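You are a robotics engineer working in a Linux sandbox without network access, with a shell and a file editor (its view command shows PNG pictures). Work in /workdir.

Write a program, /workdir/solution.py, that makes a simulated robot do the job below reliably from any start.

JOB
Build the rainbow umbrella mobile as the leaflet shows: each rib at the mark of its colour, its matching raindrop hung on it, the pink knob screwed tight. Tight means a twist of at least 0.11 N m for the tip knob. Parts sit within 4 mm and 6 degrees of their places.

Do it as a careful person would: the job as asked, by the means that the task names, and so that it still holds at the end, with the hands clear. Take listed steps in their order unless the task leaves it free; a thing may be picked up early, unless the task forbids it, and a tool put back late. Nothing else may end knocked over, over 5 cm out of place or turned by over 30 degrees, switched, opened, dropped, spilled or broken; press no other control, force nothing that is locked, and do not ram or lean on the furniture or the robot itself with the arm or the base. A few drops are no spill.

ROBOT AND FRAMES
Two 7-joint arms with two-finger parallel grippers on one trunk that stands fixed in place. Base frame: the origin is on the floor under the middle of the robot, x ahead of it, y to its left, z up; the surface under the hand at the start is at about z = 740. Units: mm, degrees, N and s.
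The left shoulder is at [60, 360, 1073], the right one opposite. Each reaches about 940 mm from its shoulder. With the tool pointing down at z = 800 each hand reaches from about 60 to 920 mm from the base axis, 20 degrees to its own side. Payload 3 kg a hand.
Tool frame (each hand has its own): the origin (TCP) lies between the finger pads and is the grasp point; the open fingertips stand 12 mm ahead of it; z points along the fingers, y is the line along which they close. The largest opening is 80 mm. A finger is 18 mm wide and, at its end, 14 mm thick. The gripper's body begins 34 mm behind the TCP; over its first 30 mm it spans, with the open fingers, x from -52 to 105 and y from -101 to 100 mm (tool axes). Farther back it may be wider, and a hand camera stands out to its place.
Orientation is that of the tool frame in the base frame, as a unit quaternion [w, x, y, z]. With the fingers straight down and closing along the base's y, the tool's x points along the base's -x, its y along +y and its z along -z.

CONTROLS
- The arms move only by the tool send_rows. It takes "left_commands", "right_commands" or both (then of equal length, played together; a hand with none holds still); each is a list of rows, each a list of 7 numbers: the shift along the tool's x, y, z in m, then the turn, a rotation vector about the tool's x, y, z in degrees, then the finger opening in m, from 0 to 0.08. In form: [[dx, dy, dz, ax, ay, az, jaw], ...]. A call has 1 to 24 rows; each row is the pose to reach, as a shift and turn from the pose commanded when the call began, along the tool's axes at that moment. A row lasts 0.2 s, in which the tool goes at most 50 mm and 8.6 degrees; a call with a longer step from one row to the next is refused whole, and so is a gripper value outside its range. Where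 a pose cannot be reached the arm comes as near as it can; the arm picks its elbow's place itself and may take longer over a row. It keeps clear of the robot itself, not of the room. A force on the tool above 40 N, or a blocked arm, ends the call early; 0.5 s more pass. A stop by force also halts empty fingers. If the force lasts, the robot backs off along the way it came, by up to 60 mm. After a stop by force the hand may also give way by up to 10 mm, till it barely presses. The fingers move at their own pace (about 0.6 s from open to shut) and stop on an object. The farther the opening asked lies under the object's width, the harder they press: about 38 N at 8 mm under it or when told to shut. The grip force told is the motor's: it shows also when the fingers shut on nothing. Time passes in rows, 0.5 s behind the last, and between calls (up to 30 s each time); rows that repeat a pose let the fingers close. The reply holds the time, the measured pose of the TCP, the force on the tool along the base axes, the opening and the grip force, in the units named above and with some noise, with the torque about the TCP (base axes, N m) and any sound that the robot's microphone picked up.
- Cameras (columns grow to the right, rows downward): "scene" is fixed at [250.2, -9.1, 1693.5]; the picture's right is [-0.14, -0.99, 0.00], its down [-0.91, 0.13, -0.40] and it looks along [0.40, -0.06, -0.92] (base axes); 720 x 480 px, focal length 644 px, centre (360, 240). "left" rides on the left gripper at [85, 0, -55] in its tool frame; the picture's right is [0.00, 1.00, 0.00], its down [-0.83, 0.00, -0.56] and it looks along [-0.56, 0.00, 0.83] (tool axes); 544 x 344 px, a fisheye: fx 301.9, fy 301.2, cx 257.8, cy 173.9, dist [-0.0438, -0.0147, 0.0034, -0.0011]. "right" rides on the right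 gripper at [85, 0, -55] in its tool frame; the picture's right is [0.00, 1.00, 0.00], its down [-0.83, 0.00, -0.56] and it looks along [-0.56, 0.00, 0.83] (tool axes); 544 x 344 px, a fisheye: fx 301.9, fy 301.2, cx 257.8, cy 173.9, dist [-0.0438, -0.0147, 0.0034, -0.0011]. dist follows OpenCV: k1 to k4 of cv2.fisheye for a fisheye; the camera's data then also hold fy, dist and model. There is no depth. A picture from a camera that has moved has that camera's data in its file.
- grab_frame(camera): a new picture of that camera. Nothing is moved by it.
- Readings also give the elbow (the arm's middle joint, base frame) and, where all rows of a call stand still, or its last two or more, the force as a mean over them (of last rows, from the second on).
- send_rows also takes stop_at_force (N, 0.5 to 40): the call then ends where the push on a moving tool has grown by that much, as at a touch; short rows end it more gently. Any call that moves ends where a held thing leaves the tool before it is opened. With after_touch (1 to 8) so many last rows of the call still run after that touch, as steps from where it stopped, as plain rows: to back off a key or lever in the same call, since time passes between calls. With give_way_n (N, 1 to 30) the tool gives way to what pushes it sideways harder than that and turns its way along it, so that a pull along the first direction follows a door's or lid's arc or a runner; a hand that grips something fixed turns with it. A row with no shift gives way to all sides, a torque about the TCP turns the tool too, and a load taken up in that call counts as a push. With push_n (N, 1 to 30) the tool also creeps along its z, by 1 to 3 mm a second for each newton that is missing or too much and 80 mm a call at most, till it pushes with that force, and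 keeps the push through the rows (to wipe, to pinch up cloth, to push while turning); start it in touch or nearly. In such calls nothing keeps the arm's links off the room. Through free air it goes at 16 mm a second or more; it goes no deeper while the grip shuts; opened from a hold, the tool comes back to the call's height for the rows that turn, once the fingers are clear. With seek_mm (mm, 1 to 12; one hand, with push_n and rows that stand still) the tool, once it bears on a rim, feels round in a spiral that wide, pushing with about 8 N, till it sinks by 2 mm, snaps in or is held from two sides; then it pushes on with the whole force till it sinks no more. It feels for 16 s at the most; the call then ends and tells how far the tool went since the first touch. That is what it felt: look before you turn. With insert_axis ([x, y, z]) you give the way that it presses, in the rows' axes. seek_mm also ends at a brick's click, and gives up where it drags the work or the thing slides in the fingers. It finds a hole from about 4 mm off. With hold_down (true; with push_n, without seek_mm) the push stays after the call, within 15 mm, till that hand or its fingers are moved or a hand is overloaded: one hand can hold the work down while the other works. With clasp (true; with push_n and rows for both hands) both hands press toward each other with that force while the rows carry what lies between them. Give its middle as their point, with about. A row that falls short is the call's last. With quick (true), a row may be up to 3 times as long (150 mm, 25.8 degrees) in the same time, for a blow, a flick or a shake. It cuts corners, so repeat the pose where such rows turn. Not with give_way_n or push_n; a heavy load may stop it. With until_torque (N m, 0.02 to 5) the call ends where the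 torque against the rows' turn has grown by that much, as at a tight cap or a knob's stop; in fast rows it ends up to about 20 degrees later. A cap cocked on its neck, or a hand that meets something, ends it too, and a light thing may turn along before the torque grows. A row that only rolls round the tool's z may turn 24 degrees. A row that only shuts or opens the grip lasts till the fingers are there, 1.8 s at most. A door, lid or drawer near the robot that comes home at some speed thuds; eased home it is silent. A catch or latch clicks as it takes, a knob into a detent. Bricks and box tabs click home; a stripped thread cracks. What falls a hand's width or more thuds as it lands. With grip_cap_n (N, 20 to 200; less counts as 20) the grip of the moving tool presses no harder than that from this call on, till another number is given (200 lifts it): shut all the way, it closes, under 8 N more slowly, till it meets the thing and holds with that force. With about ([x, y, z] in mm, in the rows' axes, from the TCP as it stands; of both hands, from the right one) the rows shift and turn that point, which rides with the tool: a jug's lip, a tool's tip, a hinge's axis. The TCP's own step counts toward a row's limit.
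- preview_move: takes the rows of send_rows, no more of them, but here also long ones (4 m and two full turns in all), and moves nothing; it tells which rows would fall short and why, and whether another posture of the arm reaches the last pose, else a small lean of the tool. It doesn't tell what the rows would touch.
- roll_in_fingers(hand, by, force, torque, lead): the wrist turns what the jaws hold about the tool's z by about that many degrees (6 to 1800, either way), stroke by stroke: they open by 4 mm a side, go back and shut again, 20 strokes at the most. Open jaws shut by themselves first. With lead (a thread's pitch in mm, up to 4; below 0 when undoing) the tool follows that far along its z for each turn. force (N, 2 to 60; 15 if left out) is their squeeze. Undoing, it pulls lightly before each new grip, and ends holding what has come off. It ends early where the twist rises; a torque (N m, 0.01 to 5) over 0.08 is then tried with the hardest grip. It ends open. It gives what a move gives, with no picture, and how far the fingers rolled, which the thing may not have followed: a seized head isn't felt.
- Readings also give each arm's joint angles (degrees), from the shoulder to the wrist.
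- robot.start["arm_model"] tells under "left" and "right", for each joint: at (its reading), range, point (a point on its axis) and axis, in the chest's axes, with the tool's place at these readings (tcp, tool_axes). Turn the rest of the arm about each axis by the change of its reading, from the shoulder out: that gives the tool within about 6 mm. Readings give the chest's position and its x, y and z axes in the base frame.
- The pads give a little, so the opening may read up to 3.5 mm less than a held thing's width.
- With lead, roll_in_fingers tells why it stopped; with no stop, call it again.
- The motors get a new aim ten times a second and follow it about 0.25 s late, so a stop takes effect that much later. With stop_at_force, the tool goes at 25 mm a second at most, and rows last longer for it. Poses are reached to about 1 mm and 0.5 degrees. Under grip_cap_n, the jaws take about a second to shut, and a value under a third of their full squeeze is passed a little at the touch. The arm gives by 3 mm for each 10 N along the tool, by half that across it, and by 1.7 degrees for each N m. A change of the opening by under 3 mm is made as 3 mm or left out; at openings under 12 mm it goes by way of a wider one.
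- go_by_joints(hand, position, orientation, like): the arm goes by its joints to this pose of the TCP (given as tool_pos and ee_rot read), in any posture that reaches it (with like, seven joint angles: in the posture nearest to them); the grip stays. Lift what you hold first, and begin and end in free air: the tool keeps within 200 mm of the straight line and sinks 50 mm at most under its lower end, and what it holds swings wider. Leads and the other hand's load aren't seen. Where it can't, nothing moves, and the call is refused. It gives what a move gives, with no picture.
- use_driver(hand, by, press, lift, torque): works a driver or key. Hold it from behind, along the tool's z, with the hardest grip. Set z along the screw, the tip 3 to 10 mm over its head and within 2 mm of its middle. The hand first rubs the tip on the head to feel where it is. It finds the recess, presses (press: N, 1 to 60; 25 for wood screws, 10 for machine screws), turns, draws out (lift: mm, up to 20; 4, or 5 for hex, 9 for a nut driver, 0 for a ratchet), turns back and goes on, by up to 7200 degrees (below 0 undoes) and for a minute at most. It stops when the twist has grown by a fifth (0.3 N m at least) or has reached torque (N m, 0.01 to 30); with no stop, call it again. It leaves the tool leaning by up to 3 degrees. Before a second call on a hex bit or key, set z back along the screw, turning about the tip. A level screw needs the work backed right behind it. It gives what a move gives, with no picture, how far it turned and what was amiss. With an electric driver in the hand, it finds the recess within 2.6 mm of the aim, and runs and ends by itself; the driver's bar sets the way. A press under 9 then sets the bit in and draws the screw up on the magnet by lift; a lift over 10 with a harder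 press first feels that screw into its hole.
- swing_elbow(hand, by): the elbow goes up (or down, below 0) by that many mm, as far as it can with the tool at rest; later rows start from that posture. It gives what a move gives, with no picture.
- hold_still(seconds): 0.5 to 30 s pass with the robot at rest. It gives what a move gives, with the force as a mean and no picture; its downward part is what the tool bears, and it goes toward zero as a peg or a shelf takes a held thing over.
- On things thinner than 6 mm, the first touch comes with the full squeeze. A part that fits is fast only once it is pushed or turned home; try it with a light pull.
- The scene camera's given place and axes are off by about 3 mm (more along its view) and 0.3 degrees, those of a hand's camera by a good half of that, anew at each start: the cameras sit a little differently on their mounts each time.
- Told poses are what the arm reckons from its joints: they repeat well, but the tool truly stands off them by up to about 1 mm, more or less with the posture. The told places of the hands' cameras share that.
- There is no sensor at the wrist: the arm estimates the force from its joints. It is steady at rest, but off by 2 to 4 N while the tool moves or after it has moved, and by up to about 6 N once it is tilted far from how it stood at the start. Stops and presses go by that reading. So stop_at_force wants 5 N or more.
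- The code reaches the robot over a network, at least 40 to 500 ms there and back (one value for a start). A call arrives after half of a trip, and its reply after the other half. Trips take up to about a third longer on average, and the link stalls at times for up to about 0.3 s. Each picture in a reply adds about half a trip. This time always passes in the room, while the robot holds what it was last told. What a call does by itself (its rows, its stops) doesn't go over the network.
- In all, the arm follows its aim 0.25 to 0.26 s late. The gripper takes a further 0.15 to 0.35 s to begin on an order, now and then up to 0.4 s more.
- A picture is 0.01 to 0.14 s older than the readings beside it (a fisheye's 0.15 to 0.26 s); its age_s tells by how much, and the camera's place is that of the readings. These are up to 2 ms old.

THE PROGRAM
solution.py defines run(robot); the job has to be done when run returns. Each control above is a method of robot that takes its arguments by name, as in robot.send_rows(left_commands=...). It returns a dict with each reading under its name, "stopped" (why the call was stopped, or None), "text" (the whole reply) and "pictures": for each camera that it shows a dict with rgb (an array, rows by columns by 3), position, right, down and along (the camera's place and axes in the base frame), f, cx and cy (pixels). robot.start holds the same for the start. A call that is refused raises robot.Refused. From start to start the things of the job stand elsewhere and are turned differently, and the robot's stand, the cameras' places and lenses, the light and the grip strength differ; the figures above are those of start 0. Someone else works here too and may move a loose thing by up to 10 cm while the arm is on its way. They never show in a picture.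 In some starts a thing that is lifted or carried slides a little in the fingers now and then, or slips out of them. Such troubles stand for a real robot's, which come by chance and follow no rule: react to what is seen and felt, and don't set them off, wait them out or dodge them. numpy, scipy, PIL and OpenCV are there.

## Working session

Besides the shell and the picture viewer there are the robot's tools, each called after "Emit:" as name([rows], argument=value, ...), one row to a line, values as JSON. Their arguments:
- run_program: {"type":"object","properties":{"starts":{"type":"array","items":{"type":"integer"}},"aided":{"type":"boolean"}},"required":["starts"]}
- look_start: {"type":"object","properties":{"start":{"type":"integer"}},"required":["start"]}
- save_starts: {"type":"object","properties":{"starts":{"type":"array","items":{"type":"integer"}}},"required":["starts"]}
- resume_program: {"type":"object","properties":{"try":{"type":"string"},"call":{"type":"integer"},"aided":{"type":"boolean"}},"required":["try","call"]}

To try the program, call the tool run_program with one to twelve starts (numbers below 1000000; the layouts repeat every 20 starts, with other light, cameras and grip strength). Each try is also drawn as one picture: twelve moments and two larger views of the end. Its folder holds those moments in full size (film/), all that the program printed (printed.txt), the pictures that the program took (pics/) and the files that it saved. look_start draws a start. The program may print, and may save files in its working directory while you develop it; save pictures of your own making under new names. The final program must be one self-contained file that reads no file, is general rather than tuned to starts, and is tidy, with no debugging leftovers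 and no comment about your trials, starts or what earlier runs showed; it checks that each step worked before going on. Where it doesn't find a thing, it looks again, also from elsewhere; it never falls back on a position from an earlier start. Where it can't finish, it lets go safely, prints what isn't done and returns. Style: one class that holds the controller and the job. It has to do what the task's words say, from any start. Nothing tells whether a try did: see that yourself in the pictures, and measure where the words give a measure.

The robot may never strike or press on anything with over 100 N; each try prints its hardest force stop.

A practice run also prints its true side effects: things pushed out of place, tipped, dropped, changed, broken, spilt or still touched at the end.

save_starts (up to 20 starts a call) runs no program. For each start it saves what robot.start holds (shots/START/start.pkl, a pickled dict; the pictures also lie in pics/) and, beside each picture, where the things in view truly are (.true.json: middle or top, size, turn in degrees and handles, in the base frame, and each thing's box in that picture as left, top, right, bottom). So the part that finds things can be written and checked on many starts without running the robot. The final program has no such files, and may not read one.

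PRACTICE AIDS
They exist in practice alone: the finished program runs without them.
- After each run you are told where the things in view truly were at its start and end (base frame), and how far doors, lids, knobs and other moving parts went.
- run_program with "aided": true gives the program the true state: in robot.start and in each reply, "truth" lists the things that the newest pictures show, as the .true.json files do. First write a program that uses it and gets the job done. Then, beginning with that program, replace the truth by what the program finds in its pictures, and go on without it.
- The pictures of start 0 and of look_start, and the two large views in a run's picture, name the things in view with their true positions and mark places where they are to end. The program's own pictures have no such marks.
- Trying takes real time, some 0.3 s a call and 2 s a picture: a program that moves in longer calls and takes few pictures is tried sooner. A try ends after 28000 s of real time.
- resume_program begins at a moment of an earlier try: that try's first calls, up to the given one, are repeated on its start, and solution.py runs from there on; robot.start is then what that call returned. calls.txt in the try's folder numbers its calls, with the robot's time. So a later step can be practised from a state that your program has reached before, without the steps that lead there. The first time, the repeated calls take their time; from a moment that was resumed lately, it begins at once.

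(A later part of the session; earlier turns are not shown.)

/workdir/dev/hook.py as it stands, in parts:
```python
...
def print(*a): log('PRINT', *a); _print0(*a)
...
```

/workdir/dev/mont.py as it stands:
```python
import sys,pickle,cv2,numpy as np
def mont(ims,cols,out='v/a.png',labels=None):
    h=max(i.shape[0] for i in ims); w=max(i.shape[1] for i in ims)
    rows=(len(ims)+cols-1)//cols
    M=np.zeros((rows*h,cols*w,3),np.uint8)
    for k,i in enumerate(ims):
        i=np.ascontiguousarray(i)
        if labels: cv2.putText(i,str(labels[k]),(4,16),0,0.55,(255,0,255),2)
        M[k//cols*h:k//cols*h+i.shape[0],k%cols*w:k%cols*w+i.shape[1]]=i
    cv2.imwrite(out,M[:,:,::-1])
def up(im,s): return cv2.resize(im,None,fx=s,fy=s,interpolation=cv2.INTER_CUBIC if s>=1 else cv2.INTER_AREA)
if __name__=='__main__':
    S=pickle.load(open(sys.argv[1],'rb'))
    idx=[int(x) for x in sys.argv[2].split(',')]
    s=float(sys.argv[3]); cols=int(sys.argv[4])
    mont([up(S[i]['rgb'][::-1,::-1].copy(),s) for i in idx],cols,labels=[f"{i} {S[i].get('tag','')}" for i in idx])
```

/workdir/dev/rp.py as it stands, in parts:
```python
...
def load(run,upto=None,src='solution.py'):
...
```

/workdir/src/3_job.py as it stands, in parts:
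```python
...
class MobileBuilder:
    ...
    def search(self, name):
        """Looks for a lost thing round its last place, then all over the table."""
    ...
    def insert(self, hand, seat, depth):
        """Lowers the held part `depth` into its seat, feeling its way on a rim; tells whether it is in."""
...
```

```bash
cd /workdir; for r in 400 402 404 409; do echo "--- $r"; grep -v '^   f' runs/020_start$r/log.txt | grep -B6 -A1 "PRINT.*did not get" | cut -c1-210; done; echo; grep -B8 "does not lie" runs/020_start407/log.txt | cut -c1-200
```

```text
--- 400
#328 send r 11  p [ 567.2 -222.8  957.8] F [0.2 0.9 1.1] M 0.07 w 17.7 t 818.5 
#329 send r 4  p [ 567.9 -224.   874.6] F [-0.3 -0.2  0.9] M -0.08 w 17.7 t 820.0 
#330 picture right
#331 send r 13 {'stop_at_force': 8.0} p [ 569.3 -222.9  821.9] F [ 0.1 -0.4  0.5] M -0.01 w 17.7 t 823.8 
#332 send r 2  p [ 569.1 -223.   821.8] F [-0.2 -0.3  0.6] M -0.01 w 4.0 t 825.4 
#333 send r 4  p [ 569.5 -222.6  846.8] F [-0.7  0.2  0.7] M -0.03 w 0.0 t 826.7 STOP stopped in row 4 (right hand): the held thing left the tool; the commanded pose is now the
PRINT green raindrop: the right hand did not get where it should
#334 send r 2  p [ 569.5 -222.6  846.8] F [-0.5  0.1  0.6] M -0.03 w 8.0 t 828.3 
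--
#450 send r 2  p [ 537.  -289.5  824.9] F [0.1 1.1 0.1] M 0.11 w 4.0 t 1046.7 
#451 send r 4  p [ 537.5 -289.8  849.9] F [ 1.   0.1 -0.3] M 0.07 w 4.0 t 1048.2 
#452 send r 6  p [ 536.3 -290.1 1025.9] F [-1.2  0.1  0.4] M -0.12 w 4.0 t 1050.1 
#453 send r 12  p [ 528.3 -176.2 1025.3] F [-1.2 -0.4  0.1] M 0.28 w 4.0 t 1053.2 
#454 picture right
#455 send r 9  p [ 530.8 -176.7  865.6] F [ 0.7  0.4 -0.4] M -0.11 w 0.0 t 1056.5 STOP stopped in row 9 (right hand): the held thing left the tool; the commanded pose is now the
PRINT purple raindrop: the right hand did not get where it should
#456 send r 2  p [ 530.6 -176.5  865.6] F [ 0.5  0.1 -0.2] M -0.12 w 8.0 t 1058.0 
--- 402
#154 send l 5  p [580.1  59.1 857. ] F [ 0.4 -0.3  0.6] M 0.15 w 18.8 t 300.3 
#155 picture left
#156 send l 13 {'stop_at_force': 8.0} p [579.8  60.  804.9] F [-2.2 -0.5 -0.1] M 0.11 w 18.8 t 303.8 
#157 send l 2  p [579.9  60.  805. ] F [-1.7 -0.3 -0.2] M 0.09 w 3.9 t 305.0 
#158 send l 4  p [580.   60.3 830.2] F [ 0.6 -1.5 -1.1] M 0.09 w 3.9 t 306.4 
#159 send l 7  p [579.9  61.7 984. ] F [-0.7 -0.7  0.4] M 0.09 w 0.0 t 308.0 STOP stopped in row 5 (left hand): the held thing left the tool; the commanded pose is now the 
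PRINT blue rib: the left hand did not get where it should
#160 send l 17  p [615.4  25.5 965.2] F [-0.1  0.2  0. ] M 0.21 w 80.0 t 312.0 
--
#172 picture left
#173 send l 13 {'stop_at_force': 8.0} p [684.4  59.9 805.1] F [ 0.5 -0.5  0.6] M 0.08 w 17.9 t 335.9 
#174 send l 2  p [684.4  59.8 805.2] F [ 0.8 -0.4  0.9] M 0.08 w 3.9 t 337.2 
#175 send l 4  p [684.5  59.8 830.5] F [ 0.3 -0.7  0.3] M 0.03 w 3.9 t 338.6 
#176 send l 7  p [ 684.1   60.9 1006.6] F [ 0.  -1.3  0.7] M 0.09 w 0.0 t 340.4 STOP stopped in row 7 (left hand): the held thing left the tool; the commanded pose is now the 
     text: heard: thud
PRINT purple rib: the left hand did not get where it should
#177 send l 16  p [720.1  27.8 965.1] F [ 0.  -1.5 -0.3] M 0.01 w 79.6 t 344.2 
--- 404
#161 send l 7  p [ 479.   110.1 1008.1] F [-0.6 -0.7 -1.2] M -0.26 w 2.9 t 376.5 
#162 send l 14  p [ 447.7  -94.4 1007.7] F [-0.8  0.9 -0.2] M -0.05 w 2.9 t 380.1 
#163 picture left
#164 send l 5  p [447.4 -96.7 916.6] F [ 0.9 -0.2  0.4] M -0.05 w 2.9 t 382.8 
#165 picture left
#166 send l 8 {'stop_at_force': 8.0} p [455.8 -93.2 908.1] F [ 1.2 -0.3  1.3] M -0.16 w 2.9 t 385.6 STOP stopped in row 6 (left hand): the force on the tool changed by as much as was asked; the c
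PRINT blue rib: the left hand did not get where it should
#167 send l 6  p [454.5 -93.  936.5] F [ 0.   0.5 -0.2] M -0.18 w 2.9 t 387.8 
--- 409
#119 send l 10  p [720.2 158.4 959.6] F [-0.3 -0.6 -0.3] M 0.1 w 18.6 t 239.8 
#120 send l 5  p [719.  159.4 855.9] F [-0.1  0.7  0.3] M 0.05 w 18.6 t 241.4 
#121 picture left
#122 send l 13 {'stop_at_force': 8.0} p [719.3 158.8 804.9] F [ 0.2 -0.7  1.1] M 0.03 w 18.6 t 244.9 
#123 send l 2  p [719.3 158.8 805.1] F [ 0.3 -0.5  0.8] M 0.13 w 3.5 t 246.3 
#124 send l 4  p [718.8 158.9 829.5] F [ 1.1 -0.5  0.1] M -0.14 w 0.0 t 247.6 STOP stopped in row 4 (left hand): the held thing left the tool; the commanded pose is now the 
PRINT teal rib: the left hand did not get where it should
#125 send l 2  p [718.8 158.9 829.7] F [ 1.1 -0.3  0.1] M -0.13 w 8.0 t 248.8 

#219 send r 4 {'push_n': 10.0, 'seek_mm': 4.0, 'insert_axis': [-0.0014863679679711674, -0.0013365324873289126, 0.9999980021935914]} p [598.  -89.1 900.9] F [-5.1 -2.4 10.5] M -0.06 w 35.6 t 530.5 
     text: the right tool went since the first touch: [5.8, 3.1, -0.3]
#220 send r 2  p [598.1 -89.6 901.1] F [0.5 1.7 1.6] M 0.01 w 49.6 t 532.6 
#221 send r 6  p [598.5 -87.  947.5] F [0.2 1.9 1.9] M -0.04 w 49.6 t 534.9 
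#222 picture right
   fit111 stand None x8 v1 d [-0.5   6.5   0.47 -0.06  0.03  1.38] share 0.59 n 423 at [598.3 -90.3 828.5 -69.    0.   -0.1]
   fit112 stand None x1 v1 d [ 0.68 -0.36 -0.03  0.    0.   -0.13] share 0.90 n 28 at [598.2 -91.1 828.4 -69.1   0.   -0.1]
   fit113 ring 8 x1 v1 d [-0.01  0.02 -0.03 -0.28  0.   -0.  ] share 0.07 n 6 at [592.4 -92.9 886.   24.4   0.   -0.3]
PRINT ring: the ring does not lie on the ribs
```

```bash
cd /workdir; awk '/===== put_ring/,/PRINT/' runs/020_start407/log.txt | cut -c1-200; awk '/===== mount_rib blue/,/===== mount_rib purple/' runs/020_start404/log.txt | cut -c1-170 | sed -n '9,45p'; grep -h FOUND runs/020*/log.txt; python3 - <<'E'
import sys,pickle; sys.path.insert(0,'dev')
from mont import *
ims=[]
for r in ('020_start400','020_start402'):
    rec=pickle.load(open(f'runs/{r}/rec.pkl','rb'))
    P=[x[2]['pictures'][x[1]['camera']]['rgb'] for x in rec if x[0]=='grab_frame'][-4:]
    ims+=[cv2.resize(p[::-1,::-1].copy(),None,fx=0.75,fy=0.75,interpolation=cv2.INTER_AREA) for p in P]
mont(ims,4)
E
```

```text
===== put_ring ring
#202 send l 3  p [ 616.2 -138.6  959.7] F [ 1.3  0.5 -0.3] M -0.13 w 16.3 t 477.8 
#203 send l 16  p [ 340.1  339.8 1128.9] F [0.6 1.1 0.8] M -0.08 w 16.3 t 482.0 
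#204 go_b l 0 {'hand': 'left', 'position': [340.1, 339.8, 1128.9], 'orientation': [0.0, -0.001, 1.0, -0.001], 'like': [4.039393041625416, -54.6, 0.0, 153.4, 0.0, 80.4, 17.9]} p [ 339.9  339.7 1129. ] 
#205 send r 10  p [ 761.8 -430.   960.6] F [-0.3  0.2  1.4] M 0.08 w 49.8 t 486.3 
#206 send r 6  p [ 761.7 -430.2  805.6] F [0.2 1.5 1.8] M 0.12 w 49.8 t 488.5 
#207 picture right
   fit104 ring 8 x1 v1 d [ 0.74  0.28  0.17  0.01 -0.   -0.  ] share 0.98 n 80 at [ 762.  -430.   740.2   -0.2   -0.     0. ]
#208 send r 13 {'stop_at_force': 8.0} p [ 761.5 -429.8  754.3] F [0.1 1.  2.2] M 0.04 w 49.8 t 492.8 
#209 send r 2  p [ 761.5 -429.7  754.4] F [-0.1  1.   2.2] M 0.07 w 35.6 t 494.7 
#210 send r 7  p [ 761.1 -429.4  959.9] F [1.3 1.4 1.2] M -0.01 w 35.6 t 497.0 
#211 send r 11  p [589.5 -94.  959.4] F [0.2 0.6 0.8] M 0.07 w 35.6 t 500.1 
#212 picture right
   fit105 stand None x8 v1 d [-0.61  1.45  0.5  -0.03 -0.02 -0.37] share 0.62 n 480 at [592.3 -92.4 828.5 -70.2  -0.   -0. ]
   fit106 stand None x1 v1 d [ 0.28 -0.45 -0.02  0.    0.   -0.17] share 0.76 n 25 at [592.  -92.8 828.5 -70.4  -0.   -0. ]
   fit107 pads 8 x1 v1 d [ 1.47 -0.93  0.02 -0.    0.01 -0.  ] share 1.00 n 18 at [ 590.3  -95.5  959.4  -95.3   -0.1 -179.8]
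#213 send r 3  p [592.3 -93.2 946.6] F [0.5 0.  1.9] M 0.0 w 35.6 t 502.6 
#214 picture right
   fit108 stand None x8 v1 d [-0.19  0.75  0.45 -0.04 -0.01  0.14] share 0.61 n 457 at [592.6 -92.4 828.5 -70.2  -0.   -0. ]
   fit109 stand None x1 v1 d [ 0.42 -0.44 -0.02  0.    0.   -0.13] share 0.90 n 27 at [592.4 -93.  828.4 -70.3  -0.   -0. ]
   fit110 pads 8 x1 v1 d [ 0.98 -0.88  0.01  0.    0.01 -0.  ] share 1.00 n 18 at [593.1 -94.3 946.6 -96.1  -0.1 179.9]
#215 send r 7 {'stop_at_force': 8.0} p [592.1 -92.9 925.2] F [0.7 0.  1.2] M 0.08 w 35.6 t 505.8 
#216 send r 3  p [593.3 -93.2 926.6] F [ 0.6 -0.1  0.8] M 0.05 w 35.6 t 507.4 
#217 send r 3  p [592.1 -93.  926.5] F [0.7 0.3 0.5] M 0.01 w 35.6 t 509.0 
#218 send r 13 {'stop_at_force': 7.0} p [592.3 -92.5 921.3] F [0.8 0.5 1.3] M -0.01 w 35.6 t 511.7 STOP stopped in row 9 (right hand): the force on the tool changed by as much as was asked; the 
#219 send r 4 {'push_n': 10.0, 'seek_mm': 4.0, 'insert_axis': [-0.0014863679679711674, -0.0013365324873289126, 0.9999980021935914]} p [598.  -89.1 900.9] F [-5.1 -2.4 10.5] M -0.06 w 35.6 t 530.5 
     text: the right tool went since the first touch: [5.8, 3.1, -0.3]
#220 send r 2  p [598.1 -89.6 901.1] F [0.5 1.7 1.6] M 0.01 w 49.6 t 532.6 
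#221 send r 6  p [598.5 -87.  947.5] F [0.2 1.9 1.9] M -0.04 w 49.6 t 534.9 
#222 picture right
   fit111 stand None x8 v1 d [-0.5   6.5   0.47 -0.06  0.03  1.38] share 0.59 n 423 at [598.3 -90.3 828.5 -69.    0.   -0.1]
   fit112 stand None x1 v1 d [ 0.68 -0.36 -0.03  0.    0.   -0.13] share 0.90 n 28 at [598.2 -91.1 828.4 -69.1   0.   -0.1]
   fit113 ring 8 x1 v1 d [-0.01  0.02 -0.03 -0.28  0.   -0.  ] share 0.07 n 6 at [592.4 -92.9 886.   24.4   0.   -0.3]
PRINT ring: the ring does not lie on the ribs
#159 send l 2  p [479.1 110.4 804.7] F [ 0.  -0.4 -1.1] M 0.09 w 3.6 t 372.5 
#160 send l 4  p [479.2 110.4 829.6] F [-0.6  0.9 -0.6] M -0.28 w 2.9 t 374.1 
#161 send l 7  p [ 479.   110.1 1008.1] F [-0.6 -0.7 -1.2] M -0.26 w 2.9 t 376.5 
#162 send l 14  p [ 447.7  -94.4 1007.7] F [-0.8  0.9 -0.2] M -0.05 w 2.9 t 380.1 
#163 picture left
   fit77 stand None x6 v1 d [0.96 0.27 0.33 0.05 0.   0.46] share 0.64 n 416 at [497.4 -87.3 828.3 -75.    0.    0. ]
   fit78 stand None x1 v1 d [ 0.16 -0.27 -0.03 -0.    0.    0.09] share 0.99 n 80 at [497.2 -87.6 828.3 -74.9   0.    0. ]
   far end [1.45 0.01 0.1 ]
#164 send l 5  p [447.4 -96.7 916.6] F [ 0.9 -0.2  0.4] M -0.05 w 2.9 t 382.8 
#165 picture left
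   fit79 stand None x6 v1 d [ 0.4  -0.58  0.36 -0.01  0.01 -0.93] share 0.66 n 250 at [496.7 -88.1 828.4 -75.8   0.   -0. ]
   fit80 stand None x1 v1 d [ 0.01 -0.15 -0.09 -0.    0.    0.5 ] share 0.99 n 81 at [496.6 -88.2 828.3 -75.3   0.   -0. ]
   far end [ 1.34 -0.    0.09]
   far end [ 1.34 -0.    0.09]
#166 send l 8 {'stop_at_force': 8.0} p [455.8 -93.2 908.1] F [ 1.2 -0.3  1.3] M -0.16 w 2.9 t 385.6 STOP stopped in row 6 (left hand): the force on the tool changed by as
PRINT blue rib: the left hand did not get where it should
#167 send l 6  p [454.5 -93.  936.5] F [ 0.   0.5 -0.2] M -0.18 w 2.9 t 387.8 
#168 send l 8  p [ 454.1  -93.2 1008.5] F [ 0.5  0.8 -0.7] M -0.29 w 2.9 t 390.2 
#169 send l 6  p [ 498.5   32.3 1020.2] F [0.1 1.6 0.4] M -0.13 w 2.9 t 392.3 
#170 send r 18  p [ 483.2 -132.9 1095.1] F [ 1.6 -0.3 -2.1] M -0.14 w 37.8 t 396.9 
#171 go_b r 0 {'hand': 'right', 'position': [483.2, -132.9, 1095.1], 'orientation': [-0.205, 0.677, -0.676, -0.207], 'like': [14.556183980690882, -20.9, 0.0, 139.9, 0.0, 
#172 picture right
#173 go_b r 0 {'hand': 'right', 'position': [483.0, -132.7, 1095.1], 'orientation': [-0.205, 0.677, -0.676, -0.206], 'like': [14.627331233511645, -19.7, 0.0, 139.6, 0.0, 
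#174 send r 18  p [ 470.1 -407.3 1080.4] F [ 0.3 -0.2 -1.8] M -0.11 w 37.8 t 404.4 
   fit81 rib 5 x1 v1 d [ 6.13 -0.02  5.37  0.   13.83 -0.  ] share 0.09 n 15 at [ 492.5   32.5 1014.8  179.9  -13.8  179.9]
   fit82 rib 5 x1 v1 d [-7.44 -0.05  7.96  0.   19.98 -0.  ] share 0.15 n 25 at [ 506.    32.5 1012.2  179.9  -20.   179.9]
   fit83 rib 5 x1 v1 d [-0.96 -0.35 19.39  0.02 19.64  0.1 ] share 0.88 n 148 at [ 499.6   32.2 1000.8  179.8  -19.6  179.9]
   fit84 rib 5 x1 v1 d [-0.96 -0.35 19.39  0.04  9.64  0.09] share 0.88 n 148 at [ 499.6   32.2 1000.8  179.8   -9.6  179.9]
   fit85 rib 5 x1 v1 d [-0.96 -0.34 19.39  0.06 -0.35  0.08] share 0.88 n 148 at [ 499.6   32.2 1000.8  179.8    0.3  179.9]
   fit86 rib 5 x1 v1 d [ -0.97  -0.32  19.41   0.08 -10.33   0.07] share 0.86 n 146 at [ 499.6   32.2 1000.8  179.8   10.3  180. ]
   fit87 rib 5 x1 v1 d [-8.16 -0.02  0.77 -0.    4.51  0.  ] share 0.05 n 9 at [ 506.8   32.5 1019.4  179.9   -4.5  179.9]
   fit88 rib 5 x1 v1 d [-0.63 -0.04  8.16  0.    7.37  0.  ] share 0.07 n 12 at [ 499.2   32.5 1012.   179.9   -7.4  179.9]
   fit89 rib 5 x1 v1 d [-3.69 -0.02 10.38 -0.    7.84  0.  ] share 0.07 n 12 at [ 502.3   32.5 1009.8  179.9   -7.8  179.9]
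#175 picture left
   far end [ 2.18 -0.    0.12]
#176 send l 3  p [ 498.5   32.7 1027. ] F [-0.7  0.1 -0.1] M -0.35 w 2.9 t 406.9 
#177 send l 6  p [ 449.5  -97.  1027.3] F [ 0.2  0.3 -1. ] M -0.08 w 2.9 t 408.9 
```

View /workdir/v/a.png

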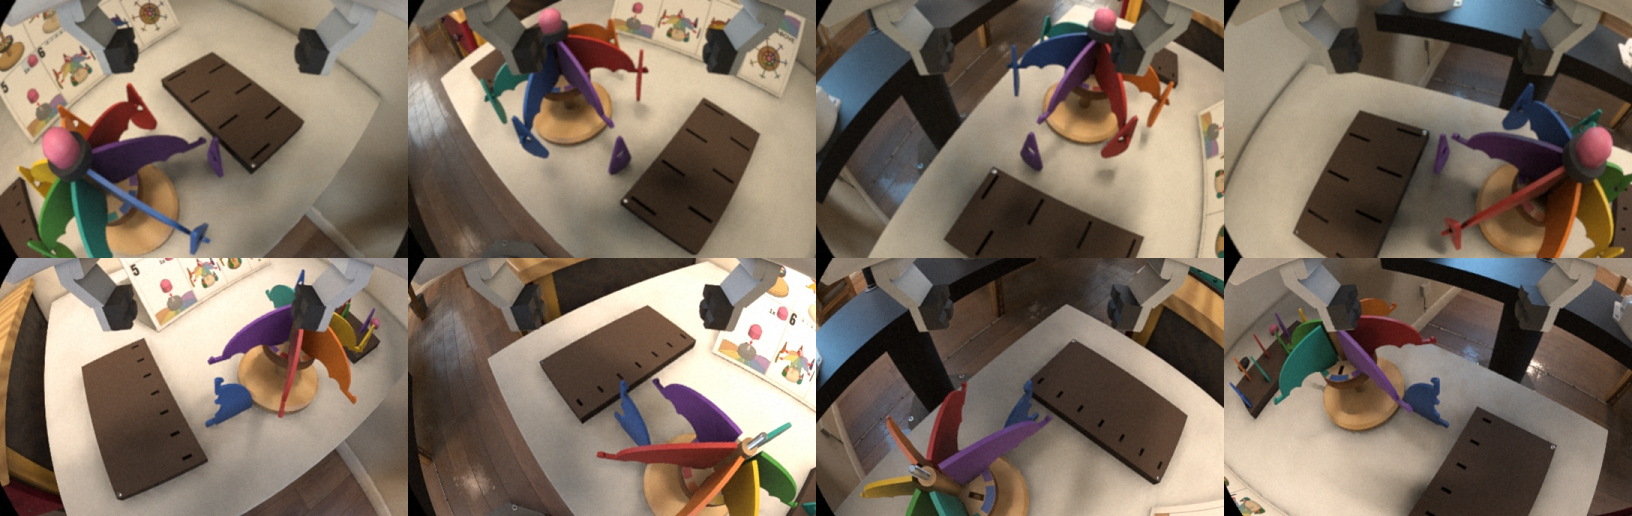

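```bash
cd /workdir; for r in runs/01[5679]* runs/020*; do awk '/===== put_ring/,/===== start_knob/' $r/log.txt | grep -E 'fit[0-9]+ pads|went since|STOP|seek_mm' | tail -4 | python3 -c "
import sys,re
o=[]
for l in sys.stdin:
    if 'pads' in l: o=[re.search(r'd \[([^\]]*)\]',l).group(1).split()[:2]]
    elif 'went since' in l: o.append(l.split(':')[-1].strip())
    elif 'STOP' in l: o.append(l.split()[2]+' stop z'+re.search(r'p \[([^\]]*)\]',l).group(1).split()[2])
print('$r'[5:],*o)"; done
```

```text
015_start200 r stop z921.5 r stop z901. [0.0, -1.5, -20.5]
015_start201
015_start204 r stop z921.5 r stop z900.7 [-0.5, -0.6, -20.4]
015_start207
015_start209
015_start211
015_start212
015_start216 r stop z756.7
016_start302 ['0.84', '-0.81']
016_start303 ['0.', '0.48'] r stop z900.3
016_start305 ['0.07', '-1.01'] r stop z929.5 r stop z909.3 [-0.3, -0.8, -20.1]
016_start306 ['0.99', '0.21']
016_start308 ['0.8', '-0.75'] r stop z902.
016_start310 ['-0.58', '1.02'] r stop z922.4 r stop z902.1 [0.7, -1.4, -20.5]
016_start313 ['-0.25', '0.5']
016_start314 ['1.41', '0.09']
016_start315 ['0.51', '-0.54']
016_start317 ['1.27', '-1.13']
016_start318 ['0.36', '0.44'] r stop z901.7
016_start319 ['-1.12', '0.82'] r stop z921.6 r stop z901. [0.3, -3.1, -20.6]
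017_start305 ['-0.44', '-0.73'] r stop z908.7
017_start310 ['-0.47', '0.95'] r stop z901.3
017_start313
019_start0
019_start2 ['-0.07', '-0.05']
019_start3 ['0.35', '-0.55'] r stop z922.1 r stop z901.5 [-1.9, -1.2, -20.5]
019_start4
020_start400 ['1.62', '-0.79'] r stop z901.1
020_start401 ['0.74', '0.23'] r stop z901.5
020_start402
020_start403 ['2.49', '-0.17'] r stop z901.3
020_start404 ['0.46', '-0.27'] r stop z901.1
020_start407 ['0.98', '-0.88'] r stop z921.3 [5.8, 3.1, -0.3]
020_start409 ['1.55', '0.2']
020_start412 ['1.25', '-0.7'] r stop z921.4 [3.1, 4.2, -1.2]
```

```bash
cd /workdir; awk '/===== put_ring/,/===== start_knob/' runs/020_start403/log.txt | grep -E 'pads|ring|picture' | cut -c1-150; for r in runs/016* runs/020*; do echo -n "${r:14} "; awk '/===== start_knob/,/===== tighten/' $r/log.txt | grep -E 'knob 7 x1' | tail -3 | head -2 | python3 -c "
import sys,re
print(*[str([float(x) for x in re.search(r'd \[([^\]]*)\]',l).group(1).split()][::4])+re.search(r'share \S*',l).group(0)[5:] for l in sys.stdin])"; done; grep -A12 "===== tighten" runs/020_start401/log.txt | cut -c1-220 | grep -v fit; for r in runs/020*; do echo -n "$(awk '/===== tighten_knob/,/===== hang/' $r/log.txt | grep -c roll) "; done
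```

```text
===== put_ring ring
#188 picture right
   fit93 ring 8 x1 v1 d [ 2.07  0.13  0.    0.    0.   -0.  ] share 0.05 n 4 at [ 713.  -381.5  740.     0.2    0.     0. ]
   fit94 ring 8 x1 v1 d [10.7   9.39  0.03 -0.    0.   -0.  ] share 0.63 n 12 at [ 744.7 -298.6  740.    -0.     0.    -0. ]
   fit95 ring 8 x1 v1 d [ 3.01  1.4   0.08  0.    0.   -0.  ] share 0.98 n 80 at [ 695.  -392.6  740.1   -0.     0.     0. ]
   fit96 ring 8 x1 v1 d [-1.27 10.02  0.02 -0.   -0.    0.  ] share 0.78 n 7 at [ 644.7 -298.   740.     0.    -0.    -0. ]
   fit97 ring 8 x1 v1 d [0. 0. 0. 0. 0. 0.] share 0.00 n 0 at [ 748. -208.  740.    0.    0.    0.]
   fit98 ring 8 x1 v1 d [-6.44 -1.11  0.   -0.   -0.   -0.  ] share 0.23 n 15 at [ 587.6 -385.1  740.    -0.    -0.    -0. ]
   fit99 ring 8 x1 v1 d [ 3.95  3.8   0.02 -0.    0.    0.  ] share 0.69 n 27 at [597.9 -72.2 740.    0.    0.   -0. ]
   fit100 ring 8 x1 v1 d [-6.48 11.79  0.03 -0.    0.   -0.  ] share 0.75 n 24 at [ 553.5 -298.2  740.    -0.     0.    -0. ]
   fit101 ring 8 x1 v1 d [-15.41  27.1    0.13  -0.01  -0.     0.  ] share 0.00 n 0 at [462.6 -50.9 740.1   0.   -0.   -0. ]
#192 picture right
   fit102 ring 8 x1 v1 d [0. 0. 0. 0. 0. 0.] share 0.00 n 0 at [ 695.  -392.6  740.    -0.     0.     0. ]
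   fit103 ring 8 x1 v1 d [-1.47 -4.53  0.09  0.    0.    0.  ] share 0.78 n 49 at [ 632.5 -440.5  740.1    0.     0.     0. ]
   fit104 ring 8 x1 v1 d [-2.38 11.63  0.02 -0.   -0.    0.  ] share 0.78 n 7 at [ 623.6 -298.4  740.     0.    -0.    -0. ]
   fit105 ring 8 x1 v1 d [ 2.15 11.33  0.02 -0.    0.   -0.  ] share 0.64 n 7 at [ 728.2 -298.7  740.    -0.     0.    -0. ]
   fit106 ring 8 x1 v1 d [-3.76 11.29  0.03 -0.   -0.    0.  ] share 0.72 n 23 at [ 554.2 -298.7  740.     0.    -0.    -0. ]
   fit107 ring 8 x1 v1 d [-3.77 18.26  0.1  -0.    0.    0.  ] share 0.00 n 0 at [476.2  -5.7 740.1   0.    0.   -0. ]
   fit108 ring 8 x1 v1 d [ 0.88  5.2   0.01 -0.    0.    0.  ] share 0.39 n 25 at [ 596.9 -378.8  740.     0.     0.    -0. ]
   fit109 ring 8 x1 v1 d [ 7.8  -9.7  -0.04 -0.   -0.    0.  ] share 0.50 n 6 at [ 553.8 -209.7  740.     0.    -0.    -0. ]
   fit110 ring 8 x1 v1 d [0. 0. 0. 0. 0. 0.] share 0.00 n 0 at [ 726. -232.  740.    0.    0.    0.]
#197 picture right
   fit111 ring 8 x1 v1 d [-0.96  0.94  0.25 -0.   -0.   -0.  ] share 1.00 n 82 at [ 631.6 -439.6  740.3   -0.    -0.    -0. ]
#203 picture right
   fit114 pads 8 x1 v1 d [ 3.09 -0.12  0.    0.   -0.   -0.  ] share 1.00 n 18 at [ 559.5  -39.4  961.1  -95.9    0.1 -179.8]
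PRINT ring: the ring slid in the fingers
#214 picture right
   fit115 ring 8 x1 v1 d [-0.23 -0.4   0.22 -0.   -0.01 -0.  ] share 0.99 n 81 at [ 632.6 -439.3  740.2    0.2   -0.    -0. ]
#220 picture right
   fit118 pads 8 x1 v1 d [ 4.47 -0.45  0.01  0.    0.   -0.  ] share 1.00 n 18 at [561.1 -42.3 962.2 -96.    0.6 180. ]
PRINT ring: the ring slid in the fingers
#231 picture right
   fit119 ring 8 x1 v1 d [-0.77  0.55  0.19 -0.01 -0.   -0.  ] share 1.00 n 82 at [ 632.3 -438.8  740.2    0.4   -0.    -0. ]
#237 picture right
   fit122 pads 8 x1 v1 d [ 2.89 -0.21  0.    0.   -0.    0.  ] share 1.00 n 18 at [561.5 -40.8 959.7 -95.9  -0.1 179.8]
#239 picture right
   fit125 pads 8 x1 v1 d [ 2.49 -0.17  0.    0.   -0.    0.  ] share 1.00 n 18 at [ 561.6  -40.7  945.8  -95.9    0.3 -179.9]
#246 picture right
   fit128 ring 8 x1 v1 d [-0.48  0.21  0.49 -0.01 -0.67 -0.  ] share 0.41 n 31 at [561.8 -38.5 886.5 144.   -0.7  -0. ]
302 [0.44, -1.62] 0.68 [0.34, -0.68] 0.73
303 [-0.08, -0.02] 0.67 [0.2, 0.02] 0.68
305 [-0.02, 0.28] 0.70 [-0.17, -0.31] 0.61
306 [-1.83, -0.71] 0.65 [-1.16, -1.3] 0.60
308 [0.29, -2.3] 0.46 [1.13, -1.86] 0.45
310 [0.17, -0.06] 0.71 [-0.31, 1.02] 0.64
313 [0.38, 0.08] 0.79 [-0.18, 2.35] 0.69
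314 [-0.14, 1.03] 0.73 [0.5, -0.0] 0.70
315 [-0.0, 0.46] 0.53 [-0.04, 0.82] 0.48
317 [0.57, -0.58] 0.62 [0.2, 0.42] 0.58
318 [0.27, -1.55] 0.61 [0.39, -0.55] 0.73
319 [0.51, -0.15] 0.71 [0.26, -0.24] 0.56
400 [0.57, 0.61] 0.68 [0.01, 0.78] 0.67
401 [0.61, 0.29] 0.85 [0.46, -1.38] 0.73
402 
403 [1.25, -1.07] 0.66 [1.13, -0.74] 0.66
404 [0.82, -2.44] 0.79 [0.69, -2.95] 0.71
407 
409 [0.12, -0.58] 0.71 [-0.17, 0.5] 0.65
412 [0.68, -0.28] 0.74 [-0.1, -0.08] 0.74
===== tighten_knob knob
#229 send r 3  p [553.  -42.2 961.7] F [ 1.6 -0.2  1.1] M -0.09 w 41.9 t 516.1 
#230 send r 12 {'stop_at_force': 8.0} p [552.7 -41.3 915.5] F [ 0.5 -0.5 -0.4] M 0.01 w 41.9 t 519.3 
#231 roll r 0 {'hand': 'right', 'by': 720, 'force': 15.0, 'torque': 0.22, 'lead': 1.2} p [553.3 -39.7 913.8] F [0.4 1.1 0.1] M -0.05 w 39.0 t 570.1 
     text: fingers rolled: 720.0 | strokes: 6
#232 send r 2  p [553.3 -39.7 913.8] F [0.3 1.2 0.1] M -0.06 w 41.9 t 571.8 
#233 send r 6  p [554.6 -39.2 958.8] F [0.6 0.4 0.1] M -0.07 w 41.9 t 573.8 
#234 send r 4  p [554.6 -39.3 958.4] F [1.2 0.7 0.9] M 0.0 w 41.9 t 575.3 
#235 go_b r 0 {'hand': 'right', 'position': [554.6, -39.3, 958.4], 'orientation': [-0.008, -0.659, 0.752, 0.004], 'like': [32.84555024876642, 15.8, 0.0, 116.1, 0.0, 50.1, -45.3]} p [554.5 -39.3 958.9] F [ 0.5 -0.4  0.4] 
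#236 send r 3  p [553.3 -41.3 959.5] F [ 0.9  0.7 -1.2] M -0.12 w 41.9 t 578.2 
#237 picture right
6 6 0 6 6 0 6 6 
```

```bash
cd /workdir; grep -l "has been moved" runs/*/log.txt; ls shots | tr '\n' ' '; python3 - <<'E'
import sys,pickle,json,glob; sys.path.insert(0,'dev')
from mont import *
L={0:(600,0),3:(650,0),9:(650,0),12:(650,-50),2:(650,-100),14:(650,-100),16:(650,-100),17:(650,-100),4:(550,-50),7:(700,-50)}
ims=[];lab=[]
for s in range(20):
    rx,off=L.get(s,(600,0))
    p=pickle.load(open(f'shots/{s}/start.pkl','rb'))['pictures']['scene']
    X,Y=np.meshgrid(np.arange(300,-240,-3.),np.arange(440,-520,-3.),indexing='ij')
    P=np.dstack([X+rx,Y+off,0*X+740])-p['position']
    z=P@p['along']; u=P@p['right']/z*p['f']+p['cx']; v=P@p['down']/z*p['f']+p['cy']
    im=cv2.remap(p['rgb'],u.astype(np.float32),v.astype(np.float32),cv2.INTER_LINEAR)
    for d in (125,200): im[int((300-d)/3),::3]=(255,0,0)
    ims.append(im); lab.append(s)
mont(ims,5,labels=lab)
E
```

```text
runs/016_start305/log.txt
runs/017_start313/log.txt
0 1 10 11 12 13 14 15 16 17 18 19 2 3 4 5 6 7 8 9 
```

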